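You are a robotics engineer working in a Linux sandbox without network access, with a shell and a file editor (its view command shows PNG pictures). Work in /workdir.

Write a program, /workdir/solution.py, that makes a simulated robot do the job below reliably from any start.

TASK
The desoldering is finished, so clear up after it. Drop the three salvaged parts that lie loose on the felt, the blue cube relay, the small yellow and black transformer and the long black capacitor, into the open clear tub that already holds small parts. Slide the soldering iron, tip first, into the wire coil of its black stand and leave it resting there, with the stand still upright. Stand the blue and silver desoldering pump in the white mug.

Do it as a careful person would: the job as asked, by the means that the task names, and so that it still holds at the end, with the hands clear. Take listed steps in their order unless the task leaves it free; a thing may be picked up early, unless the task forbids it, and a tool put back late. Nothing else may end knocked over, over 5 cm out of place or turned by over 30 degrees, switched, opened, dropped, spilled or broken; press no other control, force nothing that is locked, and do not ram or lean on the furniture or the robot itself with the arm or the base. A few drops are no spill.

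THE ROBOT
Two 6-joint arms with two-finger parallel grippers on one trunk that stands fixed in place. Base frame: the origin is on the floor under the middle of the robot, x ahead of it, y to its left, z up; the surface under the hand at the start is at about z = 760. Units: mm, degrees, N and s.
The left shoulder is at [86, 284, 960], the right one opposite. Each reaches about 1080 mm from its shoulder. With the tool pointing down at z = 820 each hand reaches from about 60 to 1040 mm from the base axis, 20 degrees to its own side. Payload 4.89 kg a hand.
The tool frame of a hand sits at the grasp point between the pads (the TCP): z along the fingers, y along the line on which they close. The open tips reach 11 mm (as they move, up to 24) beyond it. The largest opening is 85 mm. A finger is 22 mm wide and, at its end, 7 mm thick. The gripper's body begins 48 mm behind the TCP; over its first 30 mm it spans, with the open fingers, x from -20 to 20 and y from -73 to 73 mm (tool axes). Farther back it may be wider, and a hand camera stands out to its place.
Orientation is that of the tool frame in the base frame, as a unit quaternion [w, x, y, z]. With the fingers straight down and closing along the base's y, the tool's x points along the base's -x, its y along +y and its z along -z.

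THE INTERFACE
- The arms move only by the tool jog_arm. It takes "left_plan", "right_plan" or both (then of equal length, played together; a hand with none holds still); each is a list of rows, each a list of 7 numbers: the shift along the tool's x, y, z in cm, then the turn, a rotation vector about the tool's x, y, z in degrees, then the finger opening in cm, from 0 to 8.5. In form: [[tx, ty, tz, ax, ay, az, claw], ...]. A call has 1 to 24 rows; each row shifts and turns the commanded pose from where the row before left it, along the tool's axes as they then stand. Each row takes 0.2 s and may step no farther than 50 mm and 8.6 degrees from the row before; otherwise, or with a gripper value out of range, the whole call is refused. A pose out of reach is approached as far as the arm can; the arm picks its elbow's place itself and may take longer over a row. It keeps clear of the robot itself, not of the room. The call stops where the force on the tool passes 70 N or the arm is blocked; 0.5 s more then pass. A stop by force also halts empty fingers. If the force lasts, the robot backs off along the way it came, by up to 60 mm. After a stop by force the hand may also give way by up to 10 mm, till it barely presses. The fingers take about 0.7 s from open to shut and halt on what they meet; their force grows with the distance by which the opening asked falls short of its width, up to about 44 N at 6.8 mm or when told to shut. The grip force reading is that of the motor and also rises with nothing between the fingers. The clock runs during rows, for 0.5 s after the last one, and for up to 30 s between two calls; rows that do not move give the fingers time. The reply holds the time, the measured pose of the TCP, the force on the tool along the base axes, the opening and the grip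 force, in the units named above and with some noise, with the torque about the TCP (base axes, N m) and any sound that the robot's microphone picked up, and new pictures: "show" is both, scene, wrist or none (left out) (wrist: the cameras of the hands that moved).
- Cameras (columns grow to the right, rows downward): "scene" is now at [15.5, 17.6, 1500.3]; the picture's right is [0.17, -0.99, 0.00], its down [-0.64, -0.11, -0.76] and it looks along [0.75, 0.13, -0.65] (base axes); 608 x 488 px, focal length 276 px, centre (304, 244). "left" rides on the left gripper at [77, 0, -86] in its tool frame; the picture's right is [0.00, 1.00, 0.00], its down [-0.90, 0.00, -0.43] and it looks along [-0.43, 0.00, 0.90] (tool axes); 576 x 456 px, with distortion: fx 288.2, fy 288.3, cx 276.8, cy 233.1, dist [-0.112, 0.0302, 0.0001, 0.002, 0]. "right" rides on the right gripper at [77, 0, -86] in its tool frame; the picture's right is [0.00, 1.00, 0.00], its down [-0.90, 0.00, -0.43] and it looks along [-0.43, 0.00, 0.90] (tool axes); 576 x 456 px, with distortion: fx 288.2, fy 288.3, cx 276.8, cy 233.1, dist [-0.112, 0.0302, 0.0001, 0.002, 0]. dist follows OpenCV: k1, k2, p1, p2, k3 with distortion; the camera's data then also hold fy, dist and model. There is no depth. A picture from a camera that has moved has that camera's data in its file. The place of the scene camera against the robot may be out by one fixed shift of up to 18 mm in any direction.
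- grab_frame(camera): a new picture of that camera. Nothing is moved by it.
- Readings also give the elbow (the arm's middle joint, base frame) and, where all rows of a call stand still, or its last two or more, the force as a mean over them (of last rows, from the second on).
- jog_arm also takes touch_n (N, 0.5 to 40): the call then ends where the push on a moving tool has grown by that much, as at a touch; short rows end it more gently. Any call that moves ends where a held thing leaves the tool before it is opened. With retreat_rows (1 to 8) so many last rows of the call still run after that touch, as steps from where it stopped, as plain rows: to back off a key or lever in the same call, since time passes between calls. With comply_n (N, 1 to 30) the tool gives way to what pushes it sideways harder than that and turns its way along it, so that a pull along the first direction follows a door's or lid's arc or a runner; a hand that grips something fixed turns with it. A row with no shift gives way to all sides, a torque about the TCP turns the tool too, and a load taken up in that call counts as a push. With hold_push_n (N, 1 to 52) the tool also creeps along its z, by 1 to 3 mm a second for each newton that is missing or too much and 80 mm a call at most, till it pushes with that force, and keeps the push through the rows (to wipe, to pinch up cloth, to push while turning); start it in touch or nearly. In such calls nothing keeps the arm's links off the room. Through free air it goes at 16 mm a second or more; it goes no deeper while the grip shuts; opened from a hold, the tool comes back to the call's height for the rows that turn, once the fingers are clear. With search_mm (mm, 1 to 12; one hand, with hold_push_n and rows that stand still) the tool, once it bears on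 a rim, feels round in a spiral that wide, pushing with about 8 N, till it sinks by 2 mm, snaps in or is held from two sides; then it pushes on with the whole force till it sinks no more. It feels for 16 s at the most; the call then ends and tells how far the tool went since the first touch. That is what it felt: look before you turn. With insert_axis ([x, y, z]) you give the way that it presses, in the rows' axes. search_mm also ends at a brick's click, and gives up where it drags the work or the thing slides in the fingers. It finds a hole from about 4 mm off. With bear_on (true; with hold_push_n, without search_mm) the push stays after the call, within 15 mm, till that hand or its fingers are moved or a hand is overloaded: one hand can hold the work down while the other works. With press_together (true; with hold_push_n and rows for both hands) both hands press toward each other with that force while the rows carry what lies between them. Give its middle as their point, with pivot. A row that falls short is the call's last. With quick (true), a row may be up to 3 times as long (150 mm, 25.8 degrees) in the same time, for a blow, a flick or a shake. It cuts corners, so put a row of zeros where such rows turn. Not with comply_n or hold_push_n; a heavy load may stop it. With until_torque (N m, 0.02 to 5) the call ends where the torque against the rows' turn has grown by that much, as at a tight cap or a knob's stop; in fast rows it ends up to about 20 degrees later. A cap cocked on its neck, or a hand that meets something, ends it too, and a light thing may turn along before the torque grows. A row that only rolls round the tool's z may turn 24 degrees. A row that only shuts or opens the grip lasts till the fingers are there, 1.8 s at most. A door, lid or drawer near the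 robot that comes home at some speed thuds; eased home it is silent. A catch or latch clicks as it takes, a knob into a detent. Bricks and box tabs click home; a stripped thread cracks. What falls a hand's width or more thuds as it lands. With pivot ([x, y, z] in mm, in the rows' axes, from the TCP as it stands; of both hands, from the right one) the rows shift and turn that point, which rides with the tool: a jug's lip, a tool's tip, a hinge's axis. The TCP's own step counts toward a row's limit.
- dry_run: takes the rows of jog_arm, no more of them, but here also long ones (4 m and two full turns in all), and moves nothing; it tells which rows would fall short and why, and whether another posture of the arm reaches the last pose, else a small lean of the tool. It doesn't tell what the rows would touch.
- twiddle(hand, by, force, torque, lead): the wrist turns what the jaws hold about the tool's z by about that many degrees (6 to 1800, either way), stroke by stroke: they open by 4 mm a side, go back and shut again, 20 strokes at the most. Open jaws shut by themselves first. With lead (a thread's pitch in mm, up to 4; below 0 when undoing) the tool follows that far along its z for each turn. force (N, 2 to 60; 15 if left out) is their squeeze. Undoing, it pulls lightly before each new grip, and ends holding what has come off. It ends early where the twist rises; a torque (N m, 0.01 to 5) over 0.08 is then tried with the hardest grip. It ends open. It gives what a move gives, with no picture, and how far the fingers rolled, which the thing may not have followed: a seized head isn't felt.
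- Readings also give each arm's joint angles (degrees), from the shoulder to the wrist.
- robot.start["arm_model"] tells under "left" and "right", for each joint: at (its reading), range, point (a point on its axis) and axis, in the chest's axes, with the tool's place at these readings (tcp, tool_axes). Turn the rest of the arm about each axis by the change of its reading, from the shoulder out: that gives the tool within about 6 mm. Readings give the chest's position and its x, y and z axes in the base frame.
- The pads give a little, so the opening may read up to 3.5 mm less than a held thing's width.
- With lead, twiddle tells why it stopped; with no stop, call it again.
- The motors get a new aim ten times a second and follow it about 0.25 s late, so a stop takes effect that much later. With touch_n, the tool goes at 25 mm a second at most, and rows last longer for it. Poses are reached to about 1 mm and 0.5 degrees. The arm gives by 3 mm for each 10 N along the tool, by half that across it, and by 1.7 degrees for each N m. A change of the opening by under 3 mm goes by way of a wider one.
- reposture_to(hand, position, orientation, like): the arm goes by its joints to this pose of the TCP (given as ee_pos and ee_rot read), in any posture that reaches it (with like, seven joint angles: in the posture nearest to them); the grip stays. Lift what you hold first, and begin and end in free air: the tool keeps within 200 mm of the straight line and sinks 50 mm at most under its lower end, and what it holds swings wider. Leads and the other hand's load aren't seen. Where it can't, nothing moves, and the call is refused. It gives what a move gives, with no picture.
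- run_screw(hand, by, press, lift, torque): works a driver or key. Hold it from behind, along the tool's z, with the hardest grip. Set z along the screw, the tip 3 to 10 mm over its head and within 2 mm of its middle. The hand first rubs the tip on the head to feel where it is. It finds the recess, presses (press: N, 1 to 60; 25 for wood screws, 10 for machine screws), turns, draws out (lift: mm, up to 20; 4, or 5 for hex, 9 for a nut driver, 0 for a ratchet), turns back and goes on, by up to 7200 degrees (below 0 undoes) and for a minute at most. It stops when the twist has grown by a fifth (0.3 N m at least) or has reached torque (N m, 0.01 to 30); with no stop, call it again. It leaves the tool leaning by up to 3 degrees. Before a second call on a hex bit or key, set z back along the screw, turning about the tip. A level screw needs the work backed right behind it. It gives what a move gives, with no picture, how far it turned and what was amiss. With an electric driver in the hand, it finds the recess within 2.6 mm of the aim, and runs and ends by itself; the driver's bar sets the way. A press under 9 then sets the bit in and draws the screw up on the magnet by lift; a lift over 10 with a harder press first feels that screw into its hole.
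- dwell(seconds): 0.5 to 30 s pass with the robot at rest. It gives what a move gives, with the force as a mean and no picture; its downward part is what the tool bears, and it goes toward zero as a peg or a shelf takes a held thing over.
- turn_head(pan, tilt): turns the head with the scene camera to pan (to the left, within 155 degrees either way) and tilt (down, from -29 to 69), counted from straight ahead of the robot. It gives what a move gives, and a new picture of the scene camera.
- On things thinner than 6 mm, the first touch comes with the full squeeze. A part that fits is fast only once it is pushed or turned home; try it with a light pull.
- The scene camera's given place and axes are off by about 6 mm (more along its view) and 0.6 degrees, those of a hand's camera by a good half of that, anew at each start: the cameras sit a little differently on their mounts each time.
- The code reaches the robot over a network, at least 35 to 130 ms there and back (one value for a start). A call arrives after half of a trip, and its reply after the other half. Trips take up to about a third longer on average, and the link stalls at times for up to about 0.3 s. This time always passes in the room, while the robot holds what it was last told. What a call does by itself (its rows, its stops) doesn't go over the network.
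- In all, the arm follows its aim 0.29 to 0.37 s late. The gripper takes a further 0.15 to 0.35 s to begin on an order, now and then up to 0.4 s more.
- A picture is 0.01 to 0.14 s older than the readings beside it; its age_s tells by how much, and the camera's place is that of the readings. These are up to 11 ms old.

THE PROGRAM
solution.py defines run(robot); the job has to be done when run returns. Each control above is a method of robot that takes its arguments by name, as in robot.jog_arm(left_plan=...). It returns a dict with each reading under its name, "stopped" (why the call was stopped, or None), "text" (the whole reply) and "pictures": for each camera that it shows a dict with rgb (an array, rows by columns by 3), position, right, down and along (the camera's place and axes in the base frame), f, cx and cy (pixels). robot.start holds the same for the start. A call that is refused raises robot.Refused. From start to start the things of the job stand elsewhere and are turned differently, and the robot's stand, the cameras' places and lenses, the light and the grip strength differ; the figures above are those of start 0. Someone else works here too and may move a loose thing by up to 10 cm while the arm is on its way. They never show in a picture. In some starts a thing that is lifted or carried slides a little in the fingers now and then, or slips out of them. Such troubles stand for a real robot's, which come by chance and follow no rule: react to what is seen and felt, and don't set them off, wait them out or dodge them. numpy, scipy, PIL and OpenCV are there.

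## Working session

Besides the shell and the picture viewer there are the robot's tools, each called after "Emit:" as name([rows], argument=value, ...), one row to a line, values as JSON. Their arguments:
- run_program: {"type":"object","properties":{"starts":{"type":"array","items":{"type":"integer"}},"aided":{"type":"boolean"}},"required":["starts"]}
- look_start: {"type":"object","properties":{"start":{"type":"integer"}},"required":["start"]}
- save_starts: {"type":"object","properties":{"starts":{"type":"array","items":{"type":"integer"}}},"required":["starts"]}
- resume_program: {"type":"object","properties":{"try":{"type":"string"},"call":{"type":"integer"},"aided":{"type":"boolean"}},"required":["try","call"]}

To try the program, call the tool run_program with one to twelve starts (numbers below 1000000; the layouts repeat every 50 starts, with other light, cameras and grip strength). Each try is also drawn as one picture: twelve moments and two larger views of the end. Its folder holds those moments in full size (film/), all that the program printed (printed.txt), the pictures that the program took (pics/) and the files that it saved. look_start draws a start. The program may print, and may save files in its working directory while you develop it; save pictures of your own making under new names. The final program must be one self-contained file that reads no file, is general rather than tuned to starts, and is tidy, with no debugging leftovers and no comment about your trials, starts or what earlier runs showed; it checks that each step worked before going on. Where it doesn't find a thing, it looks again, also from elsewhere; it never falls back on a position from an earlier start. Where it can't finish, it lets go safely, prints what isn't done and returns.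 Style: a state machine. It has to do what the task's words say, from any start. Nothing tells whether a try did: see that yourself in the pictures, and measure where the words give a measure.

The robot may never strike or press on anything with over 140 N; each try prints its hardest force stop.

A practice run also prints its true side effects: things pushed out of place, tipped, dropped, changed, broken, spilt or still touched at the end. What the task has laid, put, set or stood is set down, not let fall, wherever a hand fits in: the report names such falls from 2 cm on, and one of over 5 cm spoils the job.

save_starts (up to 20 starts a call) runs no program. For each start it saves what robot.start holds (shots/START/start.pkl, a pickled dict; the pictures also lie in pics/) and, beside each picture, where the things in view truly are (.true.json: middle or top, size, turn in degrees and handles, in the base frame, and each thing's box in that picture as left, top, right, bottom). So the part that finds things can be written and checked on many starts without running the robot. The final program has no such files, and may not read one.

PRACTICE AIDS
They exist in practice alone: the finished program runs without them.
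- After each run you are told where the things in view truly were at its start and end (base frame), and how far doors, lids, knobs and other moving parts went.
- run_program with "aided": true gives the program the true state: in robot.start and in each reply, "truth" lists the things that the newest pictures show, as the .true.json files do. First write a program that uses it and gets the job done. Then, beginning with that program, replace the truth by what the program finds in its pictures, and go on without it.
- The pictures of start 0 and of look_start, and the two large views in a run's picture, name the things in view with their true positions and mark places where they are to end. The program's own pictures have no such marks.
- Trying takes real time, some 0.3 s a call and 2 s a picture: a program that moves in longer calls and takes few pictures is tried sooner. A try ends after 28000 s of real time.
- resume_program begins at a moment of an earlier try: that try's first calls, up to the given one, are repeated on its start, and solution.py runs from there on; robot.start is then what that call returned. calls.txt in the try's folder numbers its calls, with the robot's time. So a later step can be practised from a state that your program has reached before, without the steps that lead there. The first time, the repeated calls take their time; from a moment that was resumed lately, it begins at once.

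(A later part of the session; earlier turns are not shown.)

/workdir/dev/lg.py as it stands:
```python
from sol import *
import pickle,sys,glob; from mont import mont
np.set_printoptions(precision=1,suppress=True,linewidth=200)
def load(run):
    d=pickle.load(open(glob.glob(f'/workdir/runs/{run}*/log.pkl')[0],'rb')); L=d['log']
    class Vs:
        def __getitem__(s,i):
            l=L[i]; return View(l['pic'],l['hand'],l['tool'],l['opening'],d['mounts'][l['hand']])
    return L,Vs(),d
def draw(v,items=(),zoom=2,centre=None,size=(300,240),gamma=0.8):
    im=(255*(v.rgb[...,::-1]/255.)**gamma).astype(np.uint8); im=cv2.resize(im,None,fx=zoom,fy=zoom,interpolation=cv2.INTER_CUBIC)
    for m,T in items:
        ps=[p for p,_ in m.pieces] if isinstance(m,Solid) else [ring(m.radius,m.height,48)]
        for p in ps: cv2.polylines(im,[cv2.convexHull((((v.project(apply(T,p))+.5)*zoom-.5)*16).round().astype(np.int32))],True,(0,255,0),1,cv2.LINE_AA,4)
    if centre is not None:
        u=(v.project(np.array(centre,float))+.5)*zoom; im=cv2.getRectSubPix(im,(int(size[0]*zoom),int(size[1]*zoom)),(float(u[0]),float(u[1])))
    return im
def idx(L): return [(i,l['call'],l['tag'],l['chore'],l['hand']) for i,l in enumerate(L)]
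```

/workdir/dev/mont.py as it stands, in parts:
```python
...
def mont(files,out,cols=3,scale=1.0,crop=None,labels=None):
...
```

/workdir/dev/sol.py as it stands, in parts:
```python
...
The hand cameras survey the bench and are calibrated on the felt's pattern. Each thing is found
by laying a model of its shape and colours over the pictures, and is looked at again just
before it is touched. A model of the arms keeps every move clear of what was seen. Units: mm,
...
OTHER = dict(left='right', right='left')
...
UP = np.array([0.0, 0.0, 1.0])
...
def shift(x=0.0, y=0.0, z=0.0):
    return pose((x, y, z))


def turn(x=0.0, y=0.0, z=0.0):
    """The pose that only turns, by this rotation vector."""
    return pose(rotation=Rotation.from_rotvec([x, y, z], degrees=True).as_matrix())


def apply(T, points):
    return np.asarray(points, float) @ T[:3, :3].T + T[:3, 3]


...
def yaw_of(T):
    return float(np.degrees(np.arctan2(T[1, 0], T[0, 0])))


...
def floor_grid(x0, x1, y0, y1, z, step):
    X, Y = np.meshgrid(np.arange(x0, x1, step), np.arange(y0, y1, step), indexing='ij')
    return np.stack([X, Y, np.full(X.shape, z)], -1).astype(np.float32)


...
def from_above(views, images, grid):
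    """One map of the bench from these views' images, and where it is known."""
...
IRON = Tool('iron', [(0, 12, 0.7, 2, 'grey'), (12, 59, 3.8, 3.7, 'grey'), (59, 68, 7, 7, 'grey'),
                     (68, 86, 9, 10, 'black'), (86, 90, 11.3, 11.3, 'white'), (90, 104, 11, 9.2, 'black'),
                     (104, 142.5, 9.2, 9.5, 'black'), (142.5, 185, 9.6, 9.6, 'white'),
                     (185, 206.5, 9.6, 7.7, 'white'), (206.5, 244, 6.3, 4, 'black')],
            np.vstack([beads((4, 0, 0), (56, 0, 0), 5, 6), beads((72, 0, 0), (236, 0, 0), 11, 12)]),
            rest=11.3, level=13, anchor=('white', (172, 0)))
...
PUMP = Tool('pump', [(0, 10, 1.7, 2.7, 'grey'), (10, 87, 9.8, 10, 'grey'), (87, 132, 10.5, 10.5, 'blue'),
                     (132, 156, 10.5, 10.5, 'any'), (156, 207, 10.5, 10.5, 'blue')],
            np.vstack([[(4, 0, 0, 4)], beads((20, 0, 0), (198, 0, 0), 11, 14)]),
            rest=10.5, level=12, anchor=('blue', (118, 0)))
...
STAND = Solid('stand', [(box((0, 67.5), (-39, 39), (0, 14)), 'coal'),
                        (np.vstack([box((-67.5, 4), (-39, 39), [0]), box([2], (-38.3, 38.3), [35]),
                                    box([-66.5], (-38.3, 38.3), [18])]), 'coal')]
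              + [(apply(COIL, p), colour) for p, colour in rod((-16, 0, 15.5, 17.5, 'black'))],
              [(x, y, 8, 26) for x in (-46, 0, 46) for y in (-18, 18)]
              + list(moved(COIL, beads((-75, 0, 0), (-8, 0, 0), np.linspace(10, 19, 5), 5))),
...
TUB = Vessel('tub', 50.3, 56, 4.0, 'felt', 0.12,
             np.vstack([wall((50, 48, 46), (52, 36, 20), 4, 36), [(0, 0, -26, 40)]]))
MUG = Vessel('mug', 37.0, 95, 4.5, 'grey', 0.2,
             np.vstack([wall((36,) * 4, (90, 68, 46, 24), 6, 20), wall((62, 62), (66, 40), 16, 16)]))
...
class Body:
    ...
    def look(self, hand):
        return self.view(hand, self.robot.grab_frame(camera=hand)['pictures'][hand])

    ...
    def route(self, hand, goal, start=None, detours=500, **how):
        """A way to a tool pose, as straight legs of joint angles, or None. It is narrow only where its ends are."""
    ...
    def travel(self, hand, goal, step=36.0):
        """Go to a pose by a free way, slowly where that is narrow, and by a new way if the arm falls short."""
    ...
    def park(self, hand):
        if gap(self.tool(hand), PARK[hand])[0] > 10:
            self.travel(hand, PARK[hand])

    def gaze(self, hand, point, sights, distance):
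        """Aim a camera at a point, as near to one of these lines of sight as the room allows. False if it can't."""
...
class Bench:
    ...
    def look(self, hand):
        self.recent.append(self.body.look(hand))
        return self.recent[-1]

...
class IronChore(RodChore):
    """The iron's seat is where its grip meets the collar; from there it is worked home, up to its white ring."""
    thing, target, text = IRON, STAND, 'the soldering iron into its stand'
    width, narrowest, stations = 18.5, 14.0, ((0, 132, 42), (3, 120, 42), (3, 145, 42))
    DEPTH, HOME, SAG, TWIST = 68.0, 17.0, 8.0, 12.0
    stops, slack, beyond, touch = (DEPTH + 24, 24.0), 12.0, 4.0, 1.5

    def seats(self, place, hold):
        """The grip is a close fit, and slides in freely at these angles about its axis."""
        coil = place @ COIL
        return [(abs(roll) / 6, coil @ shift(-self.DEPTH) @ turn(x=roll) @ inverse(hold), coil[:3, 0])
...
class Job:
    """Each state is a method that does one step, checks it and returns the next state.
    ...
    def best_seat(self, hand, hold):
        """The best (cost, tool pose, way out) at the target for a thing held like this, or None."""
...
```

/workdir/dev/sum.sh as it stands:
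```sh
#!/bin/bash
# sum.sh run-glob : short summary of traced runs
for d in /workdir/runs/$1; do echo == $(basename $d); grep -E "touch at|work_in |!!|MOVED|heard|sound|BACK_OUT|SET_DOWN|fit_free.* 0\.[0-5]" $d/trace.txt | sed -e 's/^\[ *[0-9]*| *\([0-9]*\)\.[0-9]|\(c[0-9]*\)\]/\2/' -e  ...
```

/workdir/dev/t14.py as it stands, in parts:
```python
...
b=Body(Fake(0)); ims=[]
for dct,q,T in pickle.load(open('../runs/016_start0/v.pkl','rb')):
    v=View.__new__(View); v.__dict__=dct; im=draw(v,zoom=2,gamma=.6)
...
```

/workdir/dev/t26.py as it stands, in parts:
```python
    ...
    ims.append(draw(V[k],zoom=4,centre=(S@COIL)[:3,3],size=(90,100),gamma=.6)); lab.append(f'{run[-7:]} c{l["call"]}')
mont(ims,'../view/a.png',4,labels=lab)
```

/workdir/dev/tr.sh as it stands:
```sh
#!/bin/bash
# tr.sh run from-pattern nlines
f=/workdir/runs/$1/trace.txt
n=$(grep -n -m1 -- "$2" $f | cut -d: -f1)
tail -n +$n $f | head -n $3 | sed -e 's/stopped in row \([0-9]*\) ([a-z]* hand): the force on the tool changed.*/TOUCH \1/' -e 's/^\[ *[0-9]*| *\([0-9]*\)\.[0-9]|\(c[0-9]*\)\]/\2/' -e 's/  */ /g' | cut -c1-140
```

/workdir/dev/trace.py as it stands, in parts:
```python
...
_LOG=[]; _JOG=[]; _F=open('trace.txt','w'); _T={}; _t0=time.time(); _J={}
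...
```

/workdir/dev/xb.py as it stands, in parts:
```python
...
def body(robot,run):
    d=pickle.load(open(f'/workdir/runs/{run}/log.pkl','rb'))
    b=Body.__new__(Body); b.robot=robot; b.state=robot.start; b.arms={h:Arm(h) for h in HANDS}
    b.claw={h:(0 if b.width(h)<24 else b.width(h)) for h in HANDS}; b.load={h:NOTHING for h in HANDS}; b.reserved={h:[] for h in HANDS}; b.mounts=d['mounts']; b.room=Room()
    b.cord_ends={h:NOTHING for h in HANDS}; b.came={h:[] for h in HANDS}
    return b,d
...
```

View /workdir/view/a.png

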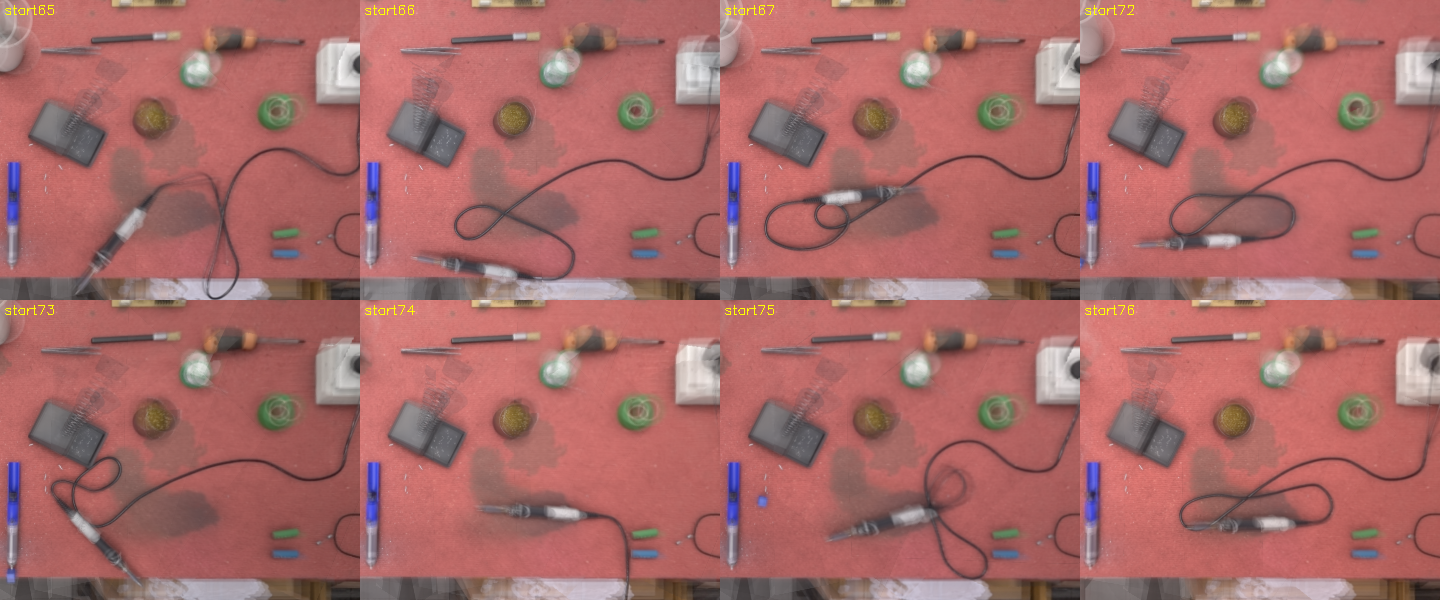

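```bash
cd /workdir
cat > dev/hook_cord.py <<'E'
import os
_S=int(os.getcwd().split('start')[-1]); VAR=_S//50
job.chores=[c for c in job.chores if c.thing is IRON]; job.chore=job.chores[0]
_X=open('x.txt','w')
def P(*a): print(*a,file=_X,flush=True)
_raw=job.robot.r; _film=[]
def snap():
    _film.append(_raw.grab_frame(camera='scene')['pictures']['scene']['rgb'])
def census(n0):
    out={}
    for l in _LOG[n0:]:
        here={}
        for t in l['truth'] or []:
            if 'centre' in t and 'yaw' in t and 'moves' not in t: here.setdefault(t['name'],[]).append((*t['centre'],t['yaw'],t.get('tilt') or 0))
        for n,v in here.items():
            for x in v:
                if all(np.linalg.norm(np.subtract(x[:3],y[:3]))>4 for y in out.get(n,[])): out.setdefault(n,[]).append(x)
    return out
def wide(j):
    b=j.body; st=j.bench.places[STAND]; h='right' if abs(yaw_of(st)+117)<60 else 'left'
    B=shift(*st[:3,3])@turn(z=yaw_of(st)+117); b.park(OTHER[h]); V=[]
    for p in ((-150,-470,0),(50,-300,0)):
        if b.gaze(h,apply(B,p),[-UP],360): V.append(b.look(h))
    g=apply(B,floor_grid(-340,260,-760,140,3,2.0)).astype(np.float32)
    im,_=from_above(V,[v.rgb[...,::-1].copy() for v in V],g); return (255*(im[::-1,::-1]/255)**.7).astype(np.uint8)
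_begin=Job.begin
def begin(j):
    global _before,_map0
    j.bench.survey=lambda m,s=j.bench.survey:s((STAND,TUB,MUG,IRON,PUMP))
    o=_begin(j); _map0=wide(j); _before=census(0); return o
Job.begin=begin
def inspect(j):
    n=len(_LOG); m=wide(j); cv2.imwrite('maps.png',np.hstack([_map0,m]))
    for name,v in census(n).items():
        for x in v:
            if name in _before and 'soldering iron' !=name and 'cord' not in name:
                y=min(_before[name],key=lambda y:np.linalg.norm(np.subtract(x[:3],y[:3]))); d=np.linalg.norm(np.subtract(x[:3],y[:3])); a=(x[3]-y[3]+180)%360-180
                if d>5 or abs(a)>6: P(name,f'{d:.0f}mm {a:.0f}deg')
    raise _Stop
Job.inspect=inspect
exec(open('/workdir/dev/hook_var.py').read(),globals())
E
cat > dev/hook_var.py <<'E'
if VAR>=1: IronChore.lift=380.0
if VAR==2:
    _carry=Job.carry
    def carry(j):
        seat=j.best_seat(j.hand,j.hold); goal=shift(*92*seat[2])@seat[1]
        for h in (180,120,60):
            if j.body.route(j.hand,shift(z=h)@goal): j.body.travel(j.hand,shift(z=h)@goal,24); P('via',h); break
        return _carry(j)
    Job.carry=carry
E
cp dev/hook_cord.py dev/hook.py
cat > dev/maps.py <<'E'
from lg import *
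import glob
R=[r for a in sys.argv[1:] for r in sorted(glob.glob('../runs/'+a))]; ims=[];lab=[]
for r in R:
    print(r[-12:],open(r+'/x.txt').read().replace('\n','; '))
    im=cv2.imread(r+'/maps.png')
    if im is not None: ims.append(cv2.resize(im,None,fx=.7,fy=.7,interpolation=cv2.INTER_AREA)); lab.append(r[-8:])
mont(ims,'../view/a.png',2,labels=lab)
E
```

```text
(no output)
```

Emit:
run_program(starts=[24,74,124,69], aided=true)

```text
start 24: the program ran to its end; ended at 244 s after 88 calls; force stops 0; side effects: none; picture: runs/040_start24/film.png
truly, at the start (base frame, mm): small yellow transformer middle [570.0, 180.0, 768.0], turned -90.0 degrees; clear parts tub middle [689.0, 287.0, 788.0], turned -56.0 degrees; blue relay middle [664.0, 136.0, 767.0], turned 44.0 degrees; long black capacitor middle [470.0, 170.0, 766.0], turned -90.0 degrees; soldering iron middle [535.0, -255.0, 771.0], turned -94.0 degrees; iron stand coil top [696.0, -27.0, 803.0], turned -117.0 degrees; blue desoldering pump middle [529.0, 71.0, 770.0], turned -1.0 degrees; mug middle [871.0, 132.0, 807.0], turned -124.0 degrees; soldering iron stand middle [699.0, -42.0, 818.0], turned -117.0 degrees; black speaker cabinet middle [611.0, 528.0, 945.0], turned -90.0 degrees; rosin lump middle [568.0, 300.0, 764.0], turned -90.0 degrees; black transistor middle [674.0, 310.0, 766.0], turned -6.0 degrees; black capacitor middle [690.0, 316.0, 770.0], turned 69.0 degrees; eight-pin chip middle [681.0, 260.0, 766.0], turned -7.0 degrees; dark purple capacitor middle [697.0, 290.0, 770.0], turned -7.0 degrees; pale yellow disc capacitor middle [705.0, 272.0, 776.0], turned -37.0 degrees
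truly, at the end (base frame, mm): small yellow transformer middle [570.0, 180.0, 768.0], turned -90.0 degrees; clear parts tub middle [689.0, 287.0, 788.0], turned -56.0 degrees; blue relay middle [664.0, 136.0, 767.0], turned 44.0 degrees; long black capacitor middle [470.0, 170.0, 766.0], turned -90.0 degrees; soldering iron middle [763.0, -60.0, 894.0], turned -26.0 degrees; iron stand coil top [695.0, -26.0, 803.0], turned -117.0 degrees; blue desoldering pump middle [529.0, 71.0, 770.0], turned -1.0 degrees; mug middle [871.0, 132.0, 807.0], turned -124.0 degrees; soldering iron stand middle [699.0, -41.0, 818.0], turned -117.0 degrees; soldering iron cord middle [683.0, -356.0, 834.0]; soldering iron heat dial middle [789.0, -76.0, 943.0], turned to 150.0 degrees (shut 0.0, open 250.0); black speaker cabinet middle [611.0, 528.0, 945.0], turned -90.0 degrees; solder wire reel middle [802.0, -313.0, 774.0], turned -110.0 degrees; brass wool middle [715.0, -200.0, 781.0], slid to -0.0 (shut 0.0, open 14.0); brass wool tip cleaner middle [715.0, -200.0, 775.0], turned -90.0 degrees; insulating tape middle [730.0, -450.0, 769.0], turned -90.0 degrees
truly, parts that move: soldering iron heat dial turns from 0 (shut) to 250 (open) degrees: 150 at the start, 150 to 150 on the way, 150 at the end; brass wool slides from 0 (shut) to 14 (open) mm: -0 at the start, -0 to -0 on the way, -0 at the end; desoldering pump release button slides from 0 (shut) to 3 (open) mm: -0 at the start, -0 to -0 on the way, -0 at the end; desoldering pump plunger slides from 0 (shut) to 48 (open) mm: 45 at the start, 45 to 45 on the way, 45 at the end; tweezers leg turns from 0 (shut) to 5 (open) degrees: -0 at the start, -0 to -0 on the way, -0 at the end; left bench drawer slides from 0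 (shut) to 320 (open) mm: 92 at the start, 92 to 92 on the way, 92 at the end

start 74: the program ran to its end; ended at 304 s after 124 calls; force stops 0; side effects: none; picture: runs/040_start74/film.png
truly, at the start (base frame, mm): small yellow transformer middle [570.0, 180.0, 768.0], turned -90.0 degrees; clear parts tub middle [689.0, 287.0, 788.0], turned -56.0 degrees; blue relay middle [664.0, 136.0, 767.0], turned 44.0 degrees; long black capacitor middle [470.0, 170.0, 766.0], turned -90.0 degrees; soldering iron middle [535.0, -255.0, 771.0], turned -94.0 degrees; iron stand coil top [696.0, -27.0, 803.0], turned -117.0 degrees; blue desoldering pump middle [529.0, 71.0, 770.0], turned -1.0 degrees; mug middle [871.0, 132.0, 807.0], turned -124.0 degrees; soldering iron stand middle [699.0, -42.0, 818.0], turned -117.0 degrees; black speaker cabinet middle [611.0, 528.0, 945.0], turned -90.0 degrees; rosin lump middle [568.0, 300.0, 764.0], turned -90.0 degrees; desoldering pump release button middle [524.0, 71.0, 784.0], slid to -0.0 (shut 0.0, open 3.0); black transistor middle [674.0, 310.0, 766.0], turned -6.0 degrees; black capacitor middle [690.0, 316.0, 770.0], turned 69.0 degrees; pale yellow disc capacitor middle [705.0, 272.0, 776.0], turned -37.0 degrees; dark purple capacitor middle [697.0, 290.0, 770.0], turned -7.0 degrees
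truly, at the end (base frame, mm): small yellow transformer middle [570.0, 180.0, 768.0], turned -90.0 degrees; clear parts tub middle [689.0, 287.0, 788.0], turned -56.0 degrees; blue relay middle [664.0, 136.0, 767.0], turned 44.0 degrees; long black capacitor middle [470.0, 170.0, 766.0], turned -90.0 degrees; soldering iron middle [761.0, -60.0, 896.0], turned -28.0 degrees; iron stand coil top [696.0, -27.0, 803.0], turned -117.0 degrees; blue desoldering pump middle [529.0, 71.0, 770.0], turned -1.0 degrees; mug middle [871.0, 132.0, 807.0], turned -124.0 degrees; soldering iron stand middle [699.0, -42.0, 818.0], turned -117.0 degrees; soldering iron cord middle [686.0, -364.0, 833.0]; soldering iron heat dial middle [784.0, -77.0, 946.0], turned to 150.0 degrees (shut 0.0, open 250.0); black speaker cabinet middle [611.0, 528.0, 945.0], turned -90.0 degrees; solder wire reel middle [802.0, -313.0, 774.0], turned -110.0 degrees; brass wool middle [715.0, -200.0, 781.0], slid to -0.0 (shut 0.0, open 14.0); brass wool tip cleaner middle [715.0, -200.0, 775.0], turned -90.0 degrees; insulating tape middle [730.0, -450.0, 769.0], turned -90.0 degrees
truly, parts that move: desoldering pump release button slides from 0 (shut) to 3 (open) mm: -0 at the start, -0 to -0 on the way, -0 at the end; brass wool slides from 0 (shut) to 14 (open) mm: -0 at the start, -0 to -0 on the way, -0 at the end; soldering iron heat dial turns from 0 (shut) to 250 (open) degrees: 150 at the start, 150 to 150 on the way, 150 at the end; desoldering pump plunger slides from 0 (shut) to 48 (open) mm: 45 at the start, 45 to 45 on the way, 45 at the end; tweezers leg turns from 0 (shut) to 5 (open) degrees: -0 at the start, -0 to -0 on the way, -0 at the end; left bench drawer slides from 0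 (shut) to 320 (open) mm: 92 at the start, 92 to 92 on the way, 92 at the end
grasp: the iron did not come up
grasp: the iron did not come up

start 124: the program ran to its end; ended at 251 s after 90 calls; force stops 0; side effects: none; picture: runs/040_start124/film.png
truly, at the start (base frame, mm): small yellow transformer middle [570.0, 180.0, 768.0], turned -90.0 degrees; clear parts tub middle [689.0, 287.0, 788.0], turned -56.0 degrees; blue relay middle [664.0, 136.0, 767.0], turned 44.0 degrees; long black capacitor middle [470.0, 170.0, 766.0], turned -90.0 degrees; soldering iron middle [535.0, -255.0, 771.0], turned -94.0 degrees; iron stand coil top [696.0, -27.0, 803.0], turned -117.0 degrees; blue desoldering pump middle [529.0, 71.0, 770.0], turned -1.0 degrees; mug middle [871.0, 132.0, 807.0], turned -124.0 degrees; soldering iron stand middle [699.0, -42.0, 818.0], turned -117.0 degrees; black speaker cabinet middle [611.0, 528.0, 945.0], turned -90.0 degrees; rosin lump middle [568.0, 300.0, 764.0], turned -90.0 degrees; desoldering pump release button middle [524.0, 71.0, 784.0], slid to -0.0 (shut 0.0, open 3.0); black transistor middle [674.0, 310.0, 766.0], turned -6.0 degrees; black capacitor middle [690.0, 316.0, 770.0], turned 69.0 degrees; pale yellow disc capacitor middle [705.0, 272.0, 776.0], turned -37.0 degrees; desoldering pump plunger middle [565.0, 70.0, 774.0], slid to 45.0 (shut 0.0, open 48.0)
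truly, at the end (base frame, mm): small yellow transformer middle [570.0, 180.0, 768.0], turned -90.0 degrees; clear parts tub middle [689.0, 287.0, 788.0], turned -56.0 degrees; blue relay middle [664.0, 136.0, 767.0], turned 44.0 degrees; long black capacitor middle [470.0, 170.0, 766.0], turned -90.0 degrees; soldering iron middle [759.0, -59.0, 896.0], turned -27.0 degrees; iron stand coil top [694.0, -26.0, 803.0], turned -117.0 degrees; blue desoldering pump middle [529.0, 71.0, 770.0], turned -1.0 degrees; mug middle [871.0, 132.0, 807.0], turned -124.0 degrees; soldering iron stand middle [697.0, -41.0, 818.0], turned -117.0 degrees; soldering iron cord middle [719.0, -316.0, 827.0]; soldering iron heat dial middle [783.0, -75.0, 946.0], turned to 150.0 degrees (shut 0.0, open 250.0); black speaker cabinet middle [611.0, 528.0, 945.0], turned -90.0 degrees; solder wire reel middle [802.0, -313.0, 774.0], turned -110.0 degrees; brass wool middle [715.0, -200.0, 781.0], slid to -0.0 (shut 0.0, open 14.0); brass wool tip cleaner middle [715.0, -200.0, 775.0], turned -90.0 degrees; insulating tape middle [730.0, -450.0, 769.0], turned -90.0 degrees
truly, parts that move: desoldering pump release button slides from 0 (shut) to 3 (open) mm: -0 at the start, -0 to -0 on the way, -0 at the end; desoldering pump plunger slides from 0 (shut) to 48 (open) mm: 45 at the start, 45 to 45 on the way, 45 at the end; soldering iron heat dial turns from 0 (shut) to 250 (open) degrees: 150 at the start, 150 to 150 on the way, 150 at the end; brass wool slides from 0 (shut) to 14 (open) mm: -0 at the start, -0 to -0 on the way, -0 at the end; tweezers leg turns from 0 (shut) to 5 (open) degrees: -0 at the start, -0 to -0 on the way, -0 at the end; left bench drawer slides from 0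 (shut) to 320 (open) mm: 92 at the start, 92 to 92 on the way, 92 at the end

start 69: the program ran to its end; ended at 232 s after 82 calls; force stops 0; side effects: none; picture: runs/040_start69/film.png
truly, at the start (base frame, mm): small yellow transformer middle [620.0, 230.0, 768.0], turned -90.0 degrees; clear parts tub middle [749.0, 347.0, 788.0], turned 154.0 degrees; blue relay middle [461.0, 116.0, 767.0], turned 25.0 degrees; long black capacitor middle [520.0, 220.0, 766.0], turned -90.0 degrees; soldering iron middle [663.0, -225.0, 771.0], turned -84.0 degrees; iron stand coil top [746.0, 23.0, 803.0], turned -117.0 degrees; blue desoldering pump middle [579.0, 121.0, 770.0], turned -1.0 degrees; mug middle [933.0, 169.0, 807.0], turned -164.0 degrees; soldering iron stand middle [749.0, 8.0, 818.0], turned -117.0 degrees; black speaker cabinet middle [661.0, 578.0, 945.0], turned -90.0 degrees; desoldering pump release button middle [574.0, 121.0, 784.0], slid to -0.0 (shut 0.0, open 3.0); rosin lump middle [618.0, 350.0, 764.0], turned -90.0 degrees; desoldering pump plunger middle [615.0, 120.0, 774.0], slid to 45.0 (shut 0.0, open 48.0)
truly, at the end (base frame, mm): small yellow transformer middle [620.0, 230.0, 768.0], turned -90.0 degrees; clear parts tub middle [749.0, 347.0, 788.0], turned 154.0 degrees; blue relay middle [461.0, 116.0, 767.0], turned 25.0 degrees; long black capacitor middle [520.0, 220.0, 766.0], turned -90.0 degrees; soldering iron middle [814.0, -11.0, 894.0], turned -27.0 degrees; iron stand coil top [746.0, 23.0, 803.0], turned -117.0 degrees; blue desoldering pump middle [579.0, 121.0, 770.0], turned -1.0 degrees; mug middle [933.0, 169.0, 807.0], turned -164.0 degrees; soldering iron stand middle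 [749.0, 8.0, 818.0], turned -117.0 degrees; soldering iron heat dial middle [839.0, -28.0, 943.0], turned to 150.0 degrees (shut 0.0, open 250.0); soldering iron cord middle [716.0, -303.0, 829.0]; solder wire reel middle [852.0, -263.0, 774.0], turned -110.0 degrees; brass wool middle [765.0, -150.0, 781.0], slid to -0.0 (shut 0.0, open 14.0); brass wool tip cleaner middle [765.0, -150.0, 775.0], turned -90.0 degrees; insulating tape middle [780.0, -400.0, 769.0], turned -90.0 degrees; cross screwdriver middle [920.0, -360.0, 775.0], turned -88.0 degrees
truly, parts that move: desoldering pump release button slides from 0 (shut) to 3 (open) mm: -0 at the start, -0 to -0 on the way, -0 at the end; desoldering pump plunger slides from 0 (shut) to 48 (open) mm: 45 at the start, 45 to 45 on the way, 45 at the end; brass wool slides from 0 (shut) to 14 (open) mm: -0 at the start, -0 to -0 on the way, -0 at the end; soldering iron heat dial turns from 0 (shut) to 250 (open) degrees: 150 at the start, 150 to 150 on the way, 150 at the end; tweezers leg turns from 0 (shut) to 5 (open) degrees: -0 at the start, -0 to -0 on the way, -0 at the end; left bench drawer slides from 0 (shut) to 320 (open) mm: 92 at the start, 92 to 92 on the way, 92 at the end
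```

```bash
cd /workdir/dev; python maps.py '040*'; ./tr.sh 040_start74 "GRASP" 14; ./sum.sh '040*' | grep -v fit_free
```

```text
040_start124 via 180; 
/040_start24 penlight battery 37mm -17deg; penlight battery 21mm -30deg; cartridge fuse 7mm -1deg; 
/040_start69 penlight battery 26mm -29deg; penlight battery 37mm -25deg; cartridge fuse 14mm -4deg; 
/040_start74 penlight battery 14mm -26deg; 
c48 GRASP iron
c50 track iron 0.58 err [-0. 0.1 0.3 0.3] tilt 1
c51 jog right [ 533.1 -281.6 786.7] F [-1. -0.2 0. ] w 35.9 
c52 track iron 0.56 err [ 0.1 -0.3 0.3 0.4] tilt 1
c54 set_claw right 0 -> 18.2
c55 jog right [ 533.9 -282.3 883.7] F [ 0.1 -0.2 -1.1] w 0.0 stopped in row 9 (right hand): the held thing left the tool; the commanded pose
c55 !! Trouble('the iron did not come up')
c55 RECOVER iron
c56 RELOCATE iron
c59 gaze right True [ -0.4 -29.1 329.1]
c60 find iron 0.86 [ 554.7 -131.7 -97.1] err [-0.2 0.7 0.3 -0.1] tilt 1
c60 OVERLOOK iron
c60 best_grip right [ 537.1 -272.6 788.6] yaw 83 pitch 30 roll 0
c61 gaze right True [ 0.7 -28.3 329.8]
== 040_start124
c70 touch at [68.6 -1.2 1.5]
c78 work_in release 69 69 70 74 79 84 87 87 uv [-0.3 1.6] 
== 040_start24
c68 touch at [67.6 0.8 0.3]
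c77 work_in release 68 68 68 70 75 79 84 85 85 uv [0.1 0.9] 
== 040_start69
c67 touch at [72.6 -0.4 -0.2]
c71 work_in release 77 81 85 86 uv [-0.4 -0.7] 
== 040_start74
c55 !! Trouble('the iron did not come up')
c74 !! Trouble('the iron did not come up')
c109 touch at [72. -0.3 -0.4]
c113 work_in release 77 81 85 86 uv [-0. 0.2] 
```

View /workdir/view/a.png

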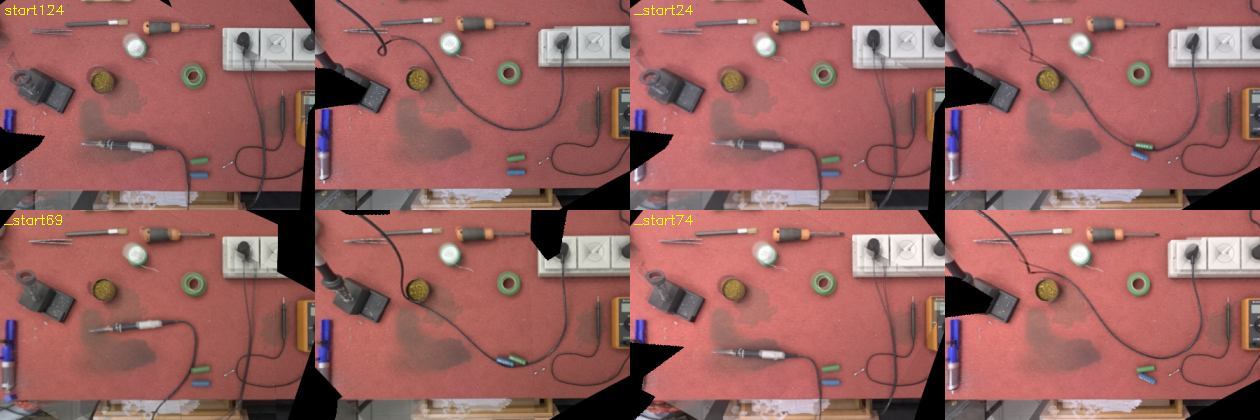

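```bash
cd /workdir; ls -d runs/*/ | wc -l; for f in $(grep -l "left the tool" runs/*/trace.txt); do echo $f; awk '/\] [A-Z_]+ /{st=$(NF-1)" "$NF} /left the tool/{print "   ",st,$0}' $f | sed -e 's/\[ *[0-9]*| *[0-9.]*|//' -e 's/  */ /g' | cut -c1-130; done; grep -c "" runs/*/trace.txt | wc -l; grep -h "is not in the hand" runs/*/trace.txt | wc -l; grep -l "CARRY iron" runs/*/trace.txt | wc -l
```

```text
86
runs/024_start3/trace.txt
 measured one c149] jog left [616.6 119.2 867.3] F [ 0.2 -0.4 0. ] w 0.0 stopped in row 8 (left hand): the held thing left the too
runs/027_start14/trace.txt
 measured one c170] jog right [ 509.5 -375.1 861.8] F [ 0.9 0.8 -0.5] w 0.1 stopped in row 8 (right hand): the held thing left the
runs/028_start10/trace.txt
 measured one c188] jog left [664. 68.9 869.2] F [ 0. -0.6 -0.9] w 0.0 stopped in row 8 (left hand): the held thing left the tool;
runs/040_start74/trace.txt
 measured one c55] jog right [ 533.9 -282.3 883.7] F [ 0.1 -0.2 -1.1] w 0.0 stopped in row 9 (right hand): the held thing left the
 measured one c74] jog right [ 537.6 -275.7 902.3] F [ 0.1 -0.6 -1. ] w 0.0 stopped in row 10 (right hand): the held thing left th
82
2
62
```

Emit:
run_program(starts=[119,105,107,104], aided=true)

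```text
start 119: the program ran to its end; ended at 231 s after 84 calls; force stops 0; side effects: none; picture: runs/041_start119/film.png
truly, at the start (base frame, mm): small yellow transformer middle [620.0, 230.0, 768.0], turned -90.0 degrees; clear parts tub middle [749.0, 347.0, 788.0], turned 154.0 degrees; blue relay middle [461.0, 116.0, 767.0], turned 25.0 degrees; long black capacitor middle [520.0, 220.0, 766.0], turned -90.0 degrees; soldering iron middle [663.0, -225.0, 771.0], turned -84.0 degrees; iron stand coil top [746.0, 23.0, 803.0], turned -117.0 degrees; blue desoldering pump middle [579.0, 121.0, 770.0], turned -1.0 degrees; mug middle [933.0, 169.0, 807.0], turned -164.0 degrees; soldering iron stand middle [749.0, 8.0, 818.0], turned -117.0 degrees; black speaker cabinet middle [661.0, 578.0, 945.0], turned -90.0 degrees; rosin lump middle [618.0, 350.0, 764.0], turned -90.0 degrees; desoldering pump release button middle [574.0, 121.0, 784.0], slid to -0.0 (shut 0.0, open 3.0); soldering iron heat dial middle [669.0, -282.0, 780.0], turned to 150.0 degrees (shut 0.0, open 250.0); brass wool middle [765.0, -150.0, 781.0], slid to -0.0 (shut 0.0, open 14.0); desoldering pump plunger middle [615.0, 120.0, 774.0], slid to 45.0 (shut 0.0, open 48.0); brass wool tip cleaner middle [765.0, -150.0, 775.0], turned -90.0 degrees
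truly, at the end (base frame, mm): small yellow transformer middle [620.0, 230.0, 768.0], turned -90.0 degrees; clear parts tub middle [749.0, 347.0, 788.0], turned 154.0 degrees; blue relay middle [461.0, 116.0, 767.0], turned 25.0 degrees; long black capacitor middle [520.0, 220.0, 766.0], turned -90.0 degrees; soldering iron middle [814.0, -13.0, 895.0], turned -27.0 degrees; iron stand coil top [746.0, 22.0, 803.0], turned -118.0 degrees; blue desoldering pump middle [579.0, 121.0, 770.0], turned -1.0 degrees; mug middle [933.0, 169.0, 807.0], turned -164.0 degrees; soldering iron stand middle [749.0, 7.0, 818.0], turned -118.0 degrees; soldering iron cord middle [766.0, -260.0, 831.0]; soldering iron heat dial middle [839.0, -30.0, 943.0], turned to 150.0 degrees (shut 0.0, open 250.0); solder wire reel middle [852.0, -263.0, 774.0], turned -110.0 degrees; brass wool middle [765.0, -150.0, 781.0], slid to -0.0 (shut 0.0, open 14.0); brass wool tip cleaner middle [765.0, -150.0, 775.0], turned -90.0 degrees; insulating tape middle [780.0, -400.0, 769.0], turned -90.0 degrees; cross screwdriver middle [920.0, -360.0, 775.0], turned -88.0 degrees
truly, parts that move: desoldering pump release button slides from 0 (shut) to 3 (open) mm: -0 at the start, -0 to -0 on the way, -0 at the end; soldering iron heat dial turns from 0 (shut) to 250 (open) degrees: 150 at the start, 150 to 150 on the way, 150 at the end; brass wool slides from 0 (shut) to 14 (open) mm: -0 at the start, -0 to -0 on the way, -0 at the end; desoldering pump plunger slides from 0 (shut) to 48 (open) mm: 45 at the start, 45 to 45 on the way, 45 at the end; tweezers leg turns from 0 (shut) to 5 (open) degrees: -0 at the start, -0 to -0 on the way, -0 at the end; left bench drawer slides from 0 (shut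) to 320 (open) mm: 92 at the start, 92 to 92 on the way, 92 at the end

start 105: the program ran to its end; ended at 241 s after 93 calls; force stops 0; side effects: none; picture: runs/041_start105/film.png
truly, at the start (base frame, mm): small yellow transformer middle [620.0, 130.0, 768.0], turned -90.0 degrees; clear parts tub middle [731.0, 116.0, 788.0], turned -176.0 degrees; blue relay middle [575.0, -35.0, 767.0], turned 74.0 degrees; long black capacitor middle [520.0, 120.0, 766.0], turned -90.0 degrees; soldering iron middle [570.0, -268.0, 771.0], turned 163.0 degrees; iron stand coil top [746.0, -77.0, 803.0], turned -117.0 degrees; blue desoldering pump middle [579.0, 21.0, 770.0], turned -1.0 degrees; mug middle [917.0, 102.0, 807.0], turned 154.0 degrees; soldering iron stand middle [749.0, -92.0, 818.0], turned -117.0 degrees; black speaker cabinet middle [661.0, 477.0, 945.0], turned -90.0 degrees; soldering iron heat dial middle [516.0, -251.0, 780.0], turned to 150.0 degrees (shut 0.0, open 250.0); rosin lump middle [618.0, 250.0, 764.0], turned -90.0 degrees; pale yellow disc capacitor middle [710.0, 110.0, 776.0], turned -157.0 degrees; eight-pin chip middle [721.0, 145.0, 766.0], turned -156.0 degrees; dark green capacitor middle [708.0, 95.0, 770.0], turned -176.0 degrees; small black capacitor middle [738.0, 136.0, 769.0], turned 180.0 degrees
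truly, at the end (base frame, mm): small yellow transformer middle [620.0, 130.0, 768.0], turned -90.0 degrees; clear parts tub middle [731.0, 116.0, 788.0], turned -176.0 degrees; blue relay middle [575.0, -35.0, 767.0], turned 74.0 degrees; long black capacitor middle [520.0, 120.0, 766.0], turned -90.0 degrees; soldering iron middle [812.0, -111.0, 895.0], turned -28.0 degrees; iron stand coil top [744.0, -76.0, 803.0], turned -117.0 degrees; blue desoldering pump middle [579.0, 21.0, 770.0], turned -1.0 degrees; mug middle [917.0, 102.0, 807.0], turned 154.0 degrees; soldering iron stand middle [747.0, -91.0, 818.0], turned -117.0 degrees; soldering iron heat dial middle [837.0, -128.0, 944.0], turned to 150.0 degrees (shut 0.0, open 250.0); soldering iron cord middle [862.0, -322.0, 829.0]; brass wool middle [765.0, -250.0, 781.0], slid to -0.0 (shut 0.0, open 14.0); brass wool tip cleaner middle [765.0, -250.0, 775.0], turned -90.0 degrees; solder wire reel middle [852.0, -363.0, 774.0], turned -110.0 degrees; black speaker cabinet middle [661.0, 477.0, 945.0], turned -90.0 degrees; insulating tape middle [780.0, -500.0, 769.0], turned -90.0 degrees
truly, parts that move: soldering iron heat dial turns from 0 (shut) to 250 (open) degrees: 150 at the start, 150 to 150 on the way, 150 at the end; brass wool slides from 0 (shut) to 14 (open) mm: -0 at the start, -0 to -0 on the way, -0 at the end; desoldering pump release button slides from 0 (shut) to 3 (open) mm: -0 at the start, -0 to -0 on the way, -0 at the end; desoldering pump plunger slides from 0 (shut) to 48 (open) mm: 45 at the start, 45 to 45 on the way, 45 at the end; tweezers leg turns from 0 (shut) to 5 (open) degrees: -0 at the start, -0 to -0 on the way, -0 at the end; left bench drawer slides from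 0 (shut) to 320 (open) mm: 92 at the start, 92 to 92 on the way, 92 at the end

start 107: the program ran to its end; ended at 255 s after 94 calls; force stops 0; side effects: none; picture: runs/041_start107/film.png
truly, at the start (base frame, mm): small yellow transformer middle [620.0, 180.0, 768.0], turned -90.0 degrees; clear parts tub middle [719.0, 270.0, 788.0], turned -173.0 degrees; blue relay middle [551.0, 355.0, 767.0], turned 177.0 degrees; long black capacitor middle [520.0, 170.0, 766.0], turned -90.0 degrees; soldering iron middle [581.0, -292.0, 771.0], turned 163.0 degrees; iron stand coil top [746.0, -27.0, 803.0], turned -117.0 degrees; blue desoldering pump middle [579.0, 71.0, 770.0], turned -1.0 degrees; mug middle [849.0, 140.0, 807.0], turned 9.0 degrees; soldering iron stand middle [749.0, -42.0, 818.0], turned -117.0 degrees; black speaker cabinet middle [661.0, 528.0, 945.0], turned -90.0 degrees; rosin lump middle [618.0, 300.0, 764.0], turned -90.0 degrees; desoldering pump release button middle [574.0, 71.0, 784.0], slid to -0.0 (shut 0.0, open 3.0); pale yellow disc capacitor middle [699.0, 263.0, 776.0], turned -154.0 degrees; soldering iron heat dial middle [527.0, -275.0, 780.0], turned to 150.0 degrees (shut 0.0, open 250.0); desoldering pump plunger middle [615.0, 70.0, 774.0], slid to 45.0 (shut 0.0, open 48.0); dark purple capacitor middle [718.0, 261.0, 770.0], turned -124.0 degrees
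truly, at the end (base frame, mm): small yellow transformer middle [620.0, 180.0, 768.0], turned -90.0 degrees; clear parts tub middle [719.0, 270.0, 788.0], turned -173.0 degrees; blue relay middle [551.0, 355.0, 767.0], turned 177.0 degrees; long black capacitor middle [520.0, 170.0, 766.0], turned -90.0 degrees; soldering iron middle [812.0, -58.0, 896.0], turned -25.0 degrees; iron stand coil top [745.0, -26.0, 803.0], turned -116.0 degrees; blue desoldering pump middle [579.0, 71.0, 770.0], turned -1.0 degrees; mug middle [849.0, 140.0, 807.0], turned 9.0 degrees; soldering iron stand middle [749.0, -41.0, 818.0], turned -116.0 degrees; soldering iron cord middle [850.0, -272.0, 830.0]; soldering iron heat dial middle [836.0, -74.0, 946.0], turned to 150.0 degrees (shut 0.0, open 250.0); solder wire reel middle [852.0, -313.0, 774.0], turned -110.0 degrees; brass wool middle [765.0, -200.0, 781.0], slid to -0.0 (shut 0.0, open 14.0); brass wool tip cleaner middle [765.0, -200.0, 775.0], turned -90.0 degrees; insulating tape middle [780.0, -450.0, 769.0], turned -90.0 degrees; cross screwdriver middle [920.0, -410.0, 775.0], turned -88.0 degrees
truly, parts that move: desoldering pump release button slides from 0 (shut) to 3 (open) mm: -0 at the start, -0 to -0 on the way, -0 at the end; soldering iron heat dial turns from 0 (shut) to 250 (open) degrees: 150 at the start, 150 to 150 on the way, 150 at the end; desoldering pump plunger slides from 0 (shut) to 48 (open) mm: 45 at the start, 45 to 45 on the way, 45 at the end; brass wool slides from 0 (shut) to 14 (open) mm: -0 at the start, -0 to -0 on the way, -0 at the end; tweezers leg turns from 0 (shut) to 5 (open) degrees: -0 at the start, -0 to -0 on the way, -0 at the end; left bench drawer slides from 0 (shut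) to 320 (open) mm: 92 at the start, 92 to 92 on the way, 92 at the end

start 104: the program ran to its end; ended at 240 s after 88 calls; force stops 0; side effects: none; picture: runs/041_start104/film.png
truly, at the start (base frame, mm): small yellow transformer middle [620.0, 180.0, 768.0], turned -90.0 degrees; clear parts tub middle [775.0, 142.0, 788.0], turned 27.0 degrees; blue relay middle [530.0, 19.0, 767.0], turned 138.0 degrees; long black capacitor middle [520.0, 170.0, 766.0], turned -90.0 degrees; soldering iron middle [662.0, -315.0, 771.0], turned -90.0 degrees; iron stand coil top [746.0, -27.0, 803.0], turned -117.0 degrees; blue desoldering pump middle [579.0, 71.0, 770.0], turned -1.0 degrees; mug middle [940.0, 136.0, 807.0], turned 84.0 degrees; soldering iron stand middle [749.0, -42.0, 818.0], turned -117.0 degrees; soldering iron heat dial middle [662.0, -372.0, 780.0], turned to 150.0 degrees (shut 0.0, open 250.0); brass wool middle [765.0, -200.0, 781.0], slid to -0.0 (shut 0.0, open 14.0); black speaker cabinet middle [661.0, 527.0, 945.0], turned -90.0 degrees; brass wool tip cleaner middle [765.0, -200.0, 775.0], turned -90.0 degrees; penlight battery middle [540.0, -470.0, 767.0], turned -82.0 degrees; penlight battery middle [500.0, -470.0, 767.0], turned -90.0 degrees; repair note middle [450.0, -223.0, 693.0]
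truly, at the end (base frame, mm): small yellow transformer middle [620.0, 180.0, 768.0], turned -90.0 degrees; clear parts tub middle [775.0, 142.0, 788.0], turned 27.0 degrees; blue relay middle [530.0, 19.0, 767.0], turned 138.0 degrees; long black capacitor middle [520.0, 170.0, 766.0], turned -90.0 degrees; soldering iron middle [809.0, -59.0, 896.0], turned -27.0 degrees; iron stand coil top [744.0, -26.0, 803.0], turned -117.0 degrees; blue desoldering pump middle [579.0, 71.0, 770.0], turned -1.0 degrees; mug middle [940.0, 136.0, 807.0], turned 84.0 degrees; soldering iron stand middle [747.0, -41.0, 818.0], turned -117.0 degrees; soldering iron cord middle [762.0, -309.0, 833.0]; soldering iron heat dial middle [833.0, -75.0, 946.0], turned to 150.0 degrees (shut 0.0, open 250.0); solder wire reel middle [852.0, -313.0, 774.0], turned -110.0 degrees; brass wool middle [765.0, -200.0, 781.0], slid to -0.0 (shut 0.0, open 14.0); brass wool tip cleaner middle [765.0, -200.0, 775.0], turned -90.0 degrees; insulating tape middle [780.0, -450.0, 769.0], turned -90.0 degrees; black speaker cabinet middle [661.0, 527.0, 945.0], turned -90.0 degrees
truly, parts that move: soldering iron heat dial turns from 0 (shut) to 250 (open) degrees: 150 at the start, 150 to 150 on the way, 150 at the end; brass wool slides from 0 (shut) to 14 (open) mm: -0 at the start, -0 to -0 on the way, -0 at the end; desoldering pump release button slides from 0 (shut) to 3 (open) mm: -0 at the start, -0 to -0 on the way, -0 at the end; desoldering pump plunger slides from 0 (shut) to 48 (open) mm: 45 at the start, 45 to 45 on the way, 45 at the end; left bench drawer slides from 0 (shut) to 320 (open) mm: 92 at the start, 92 to 92 on the way, 92 at the end; tweezers leg turns from 0 (shut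) to 5 (open) degrees: -0 at the start, -0 to -0 on the way, -0 at the end
```

```bash
cd /workdir/dev; python maps.py '041*'; ./sum.sh '041*' | grep -v fit_free
```

```text
041_start104 via 120; penlight battery 20mm 5deg; penlight battery 16mm -7deg; 
041_start105 via 180; 
041_start107 via 180; 
041_start119 via 120; penlight battery 19mm 0deg; penlight battery 16mm -16deg; 
== 041_start104
c69 touch at [68.7 -0. 0.4]
c77 work_in release 69 70 74 77 82 86 87 87 uv [0.4 1.3] 
== 041_start105
c70 touch at [68.4 -0.8 1.3]
c83 work_in release 68 68 69 70 70 69 69 71 74 79 83 86 86 uv [1.4 1.6] 
== 041_start107
c72 touch at [68.2 0.8 1.4]
c84 work_in release 68 68 69 69 69 72 74 78 81 84 85 86 uv [0.8 0.9] 
== 041_start119
c68 touch at [71.1 -0.9 -1.3]
c73 work_in release 75 80 83 84 84 uv [-1.4 -1.1] 
```

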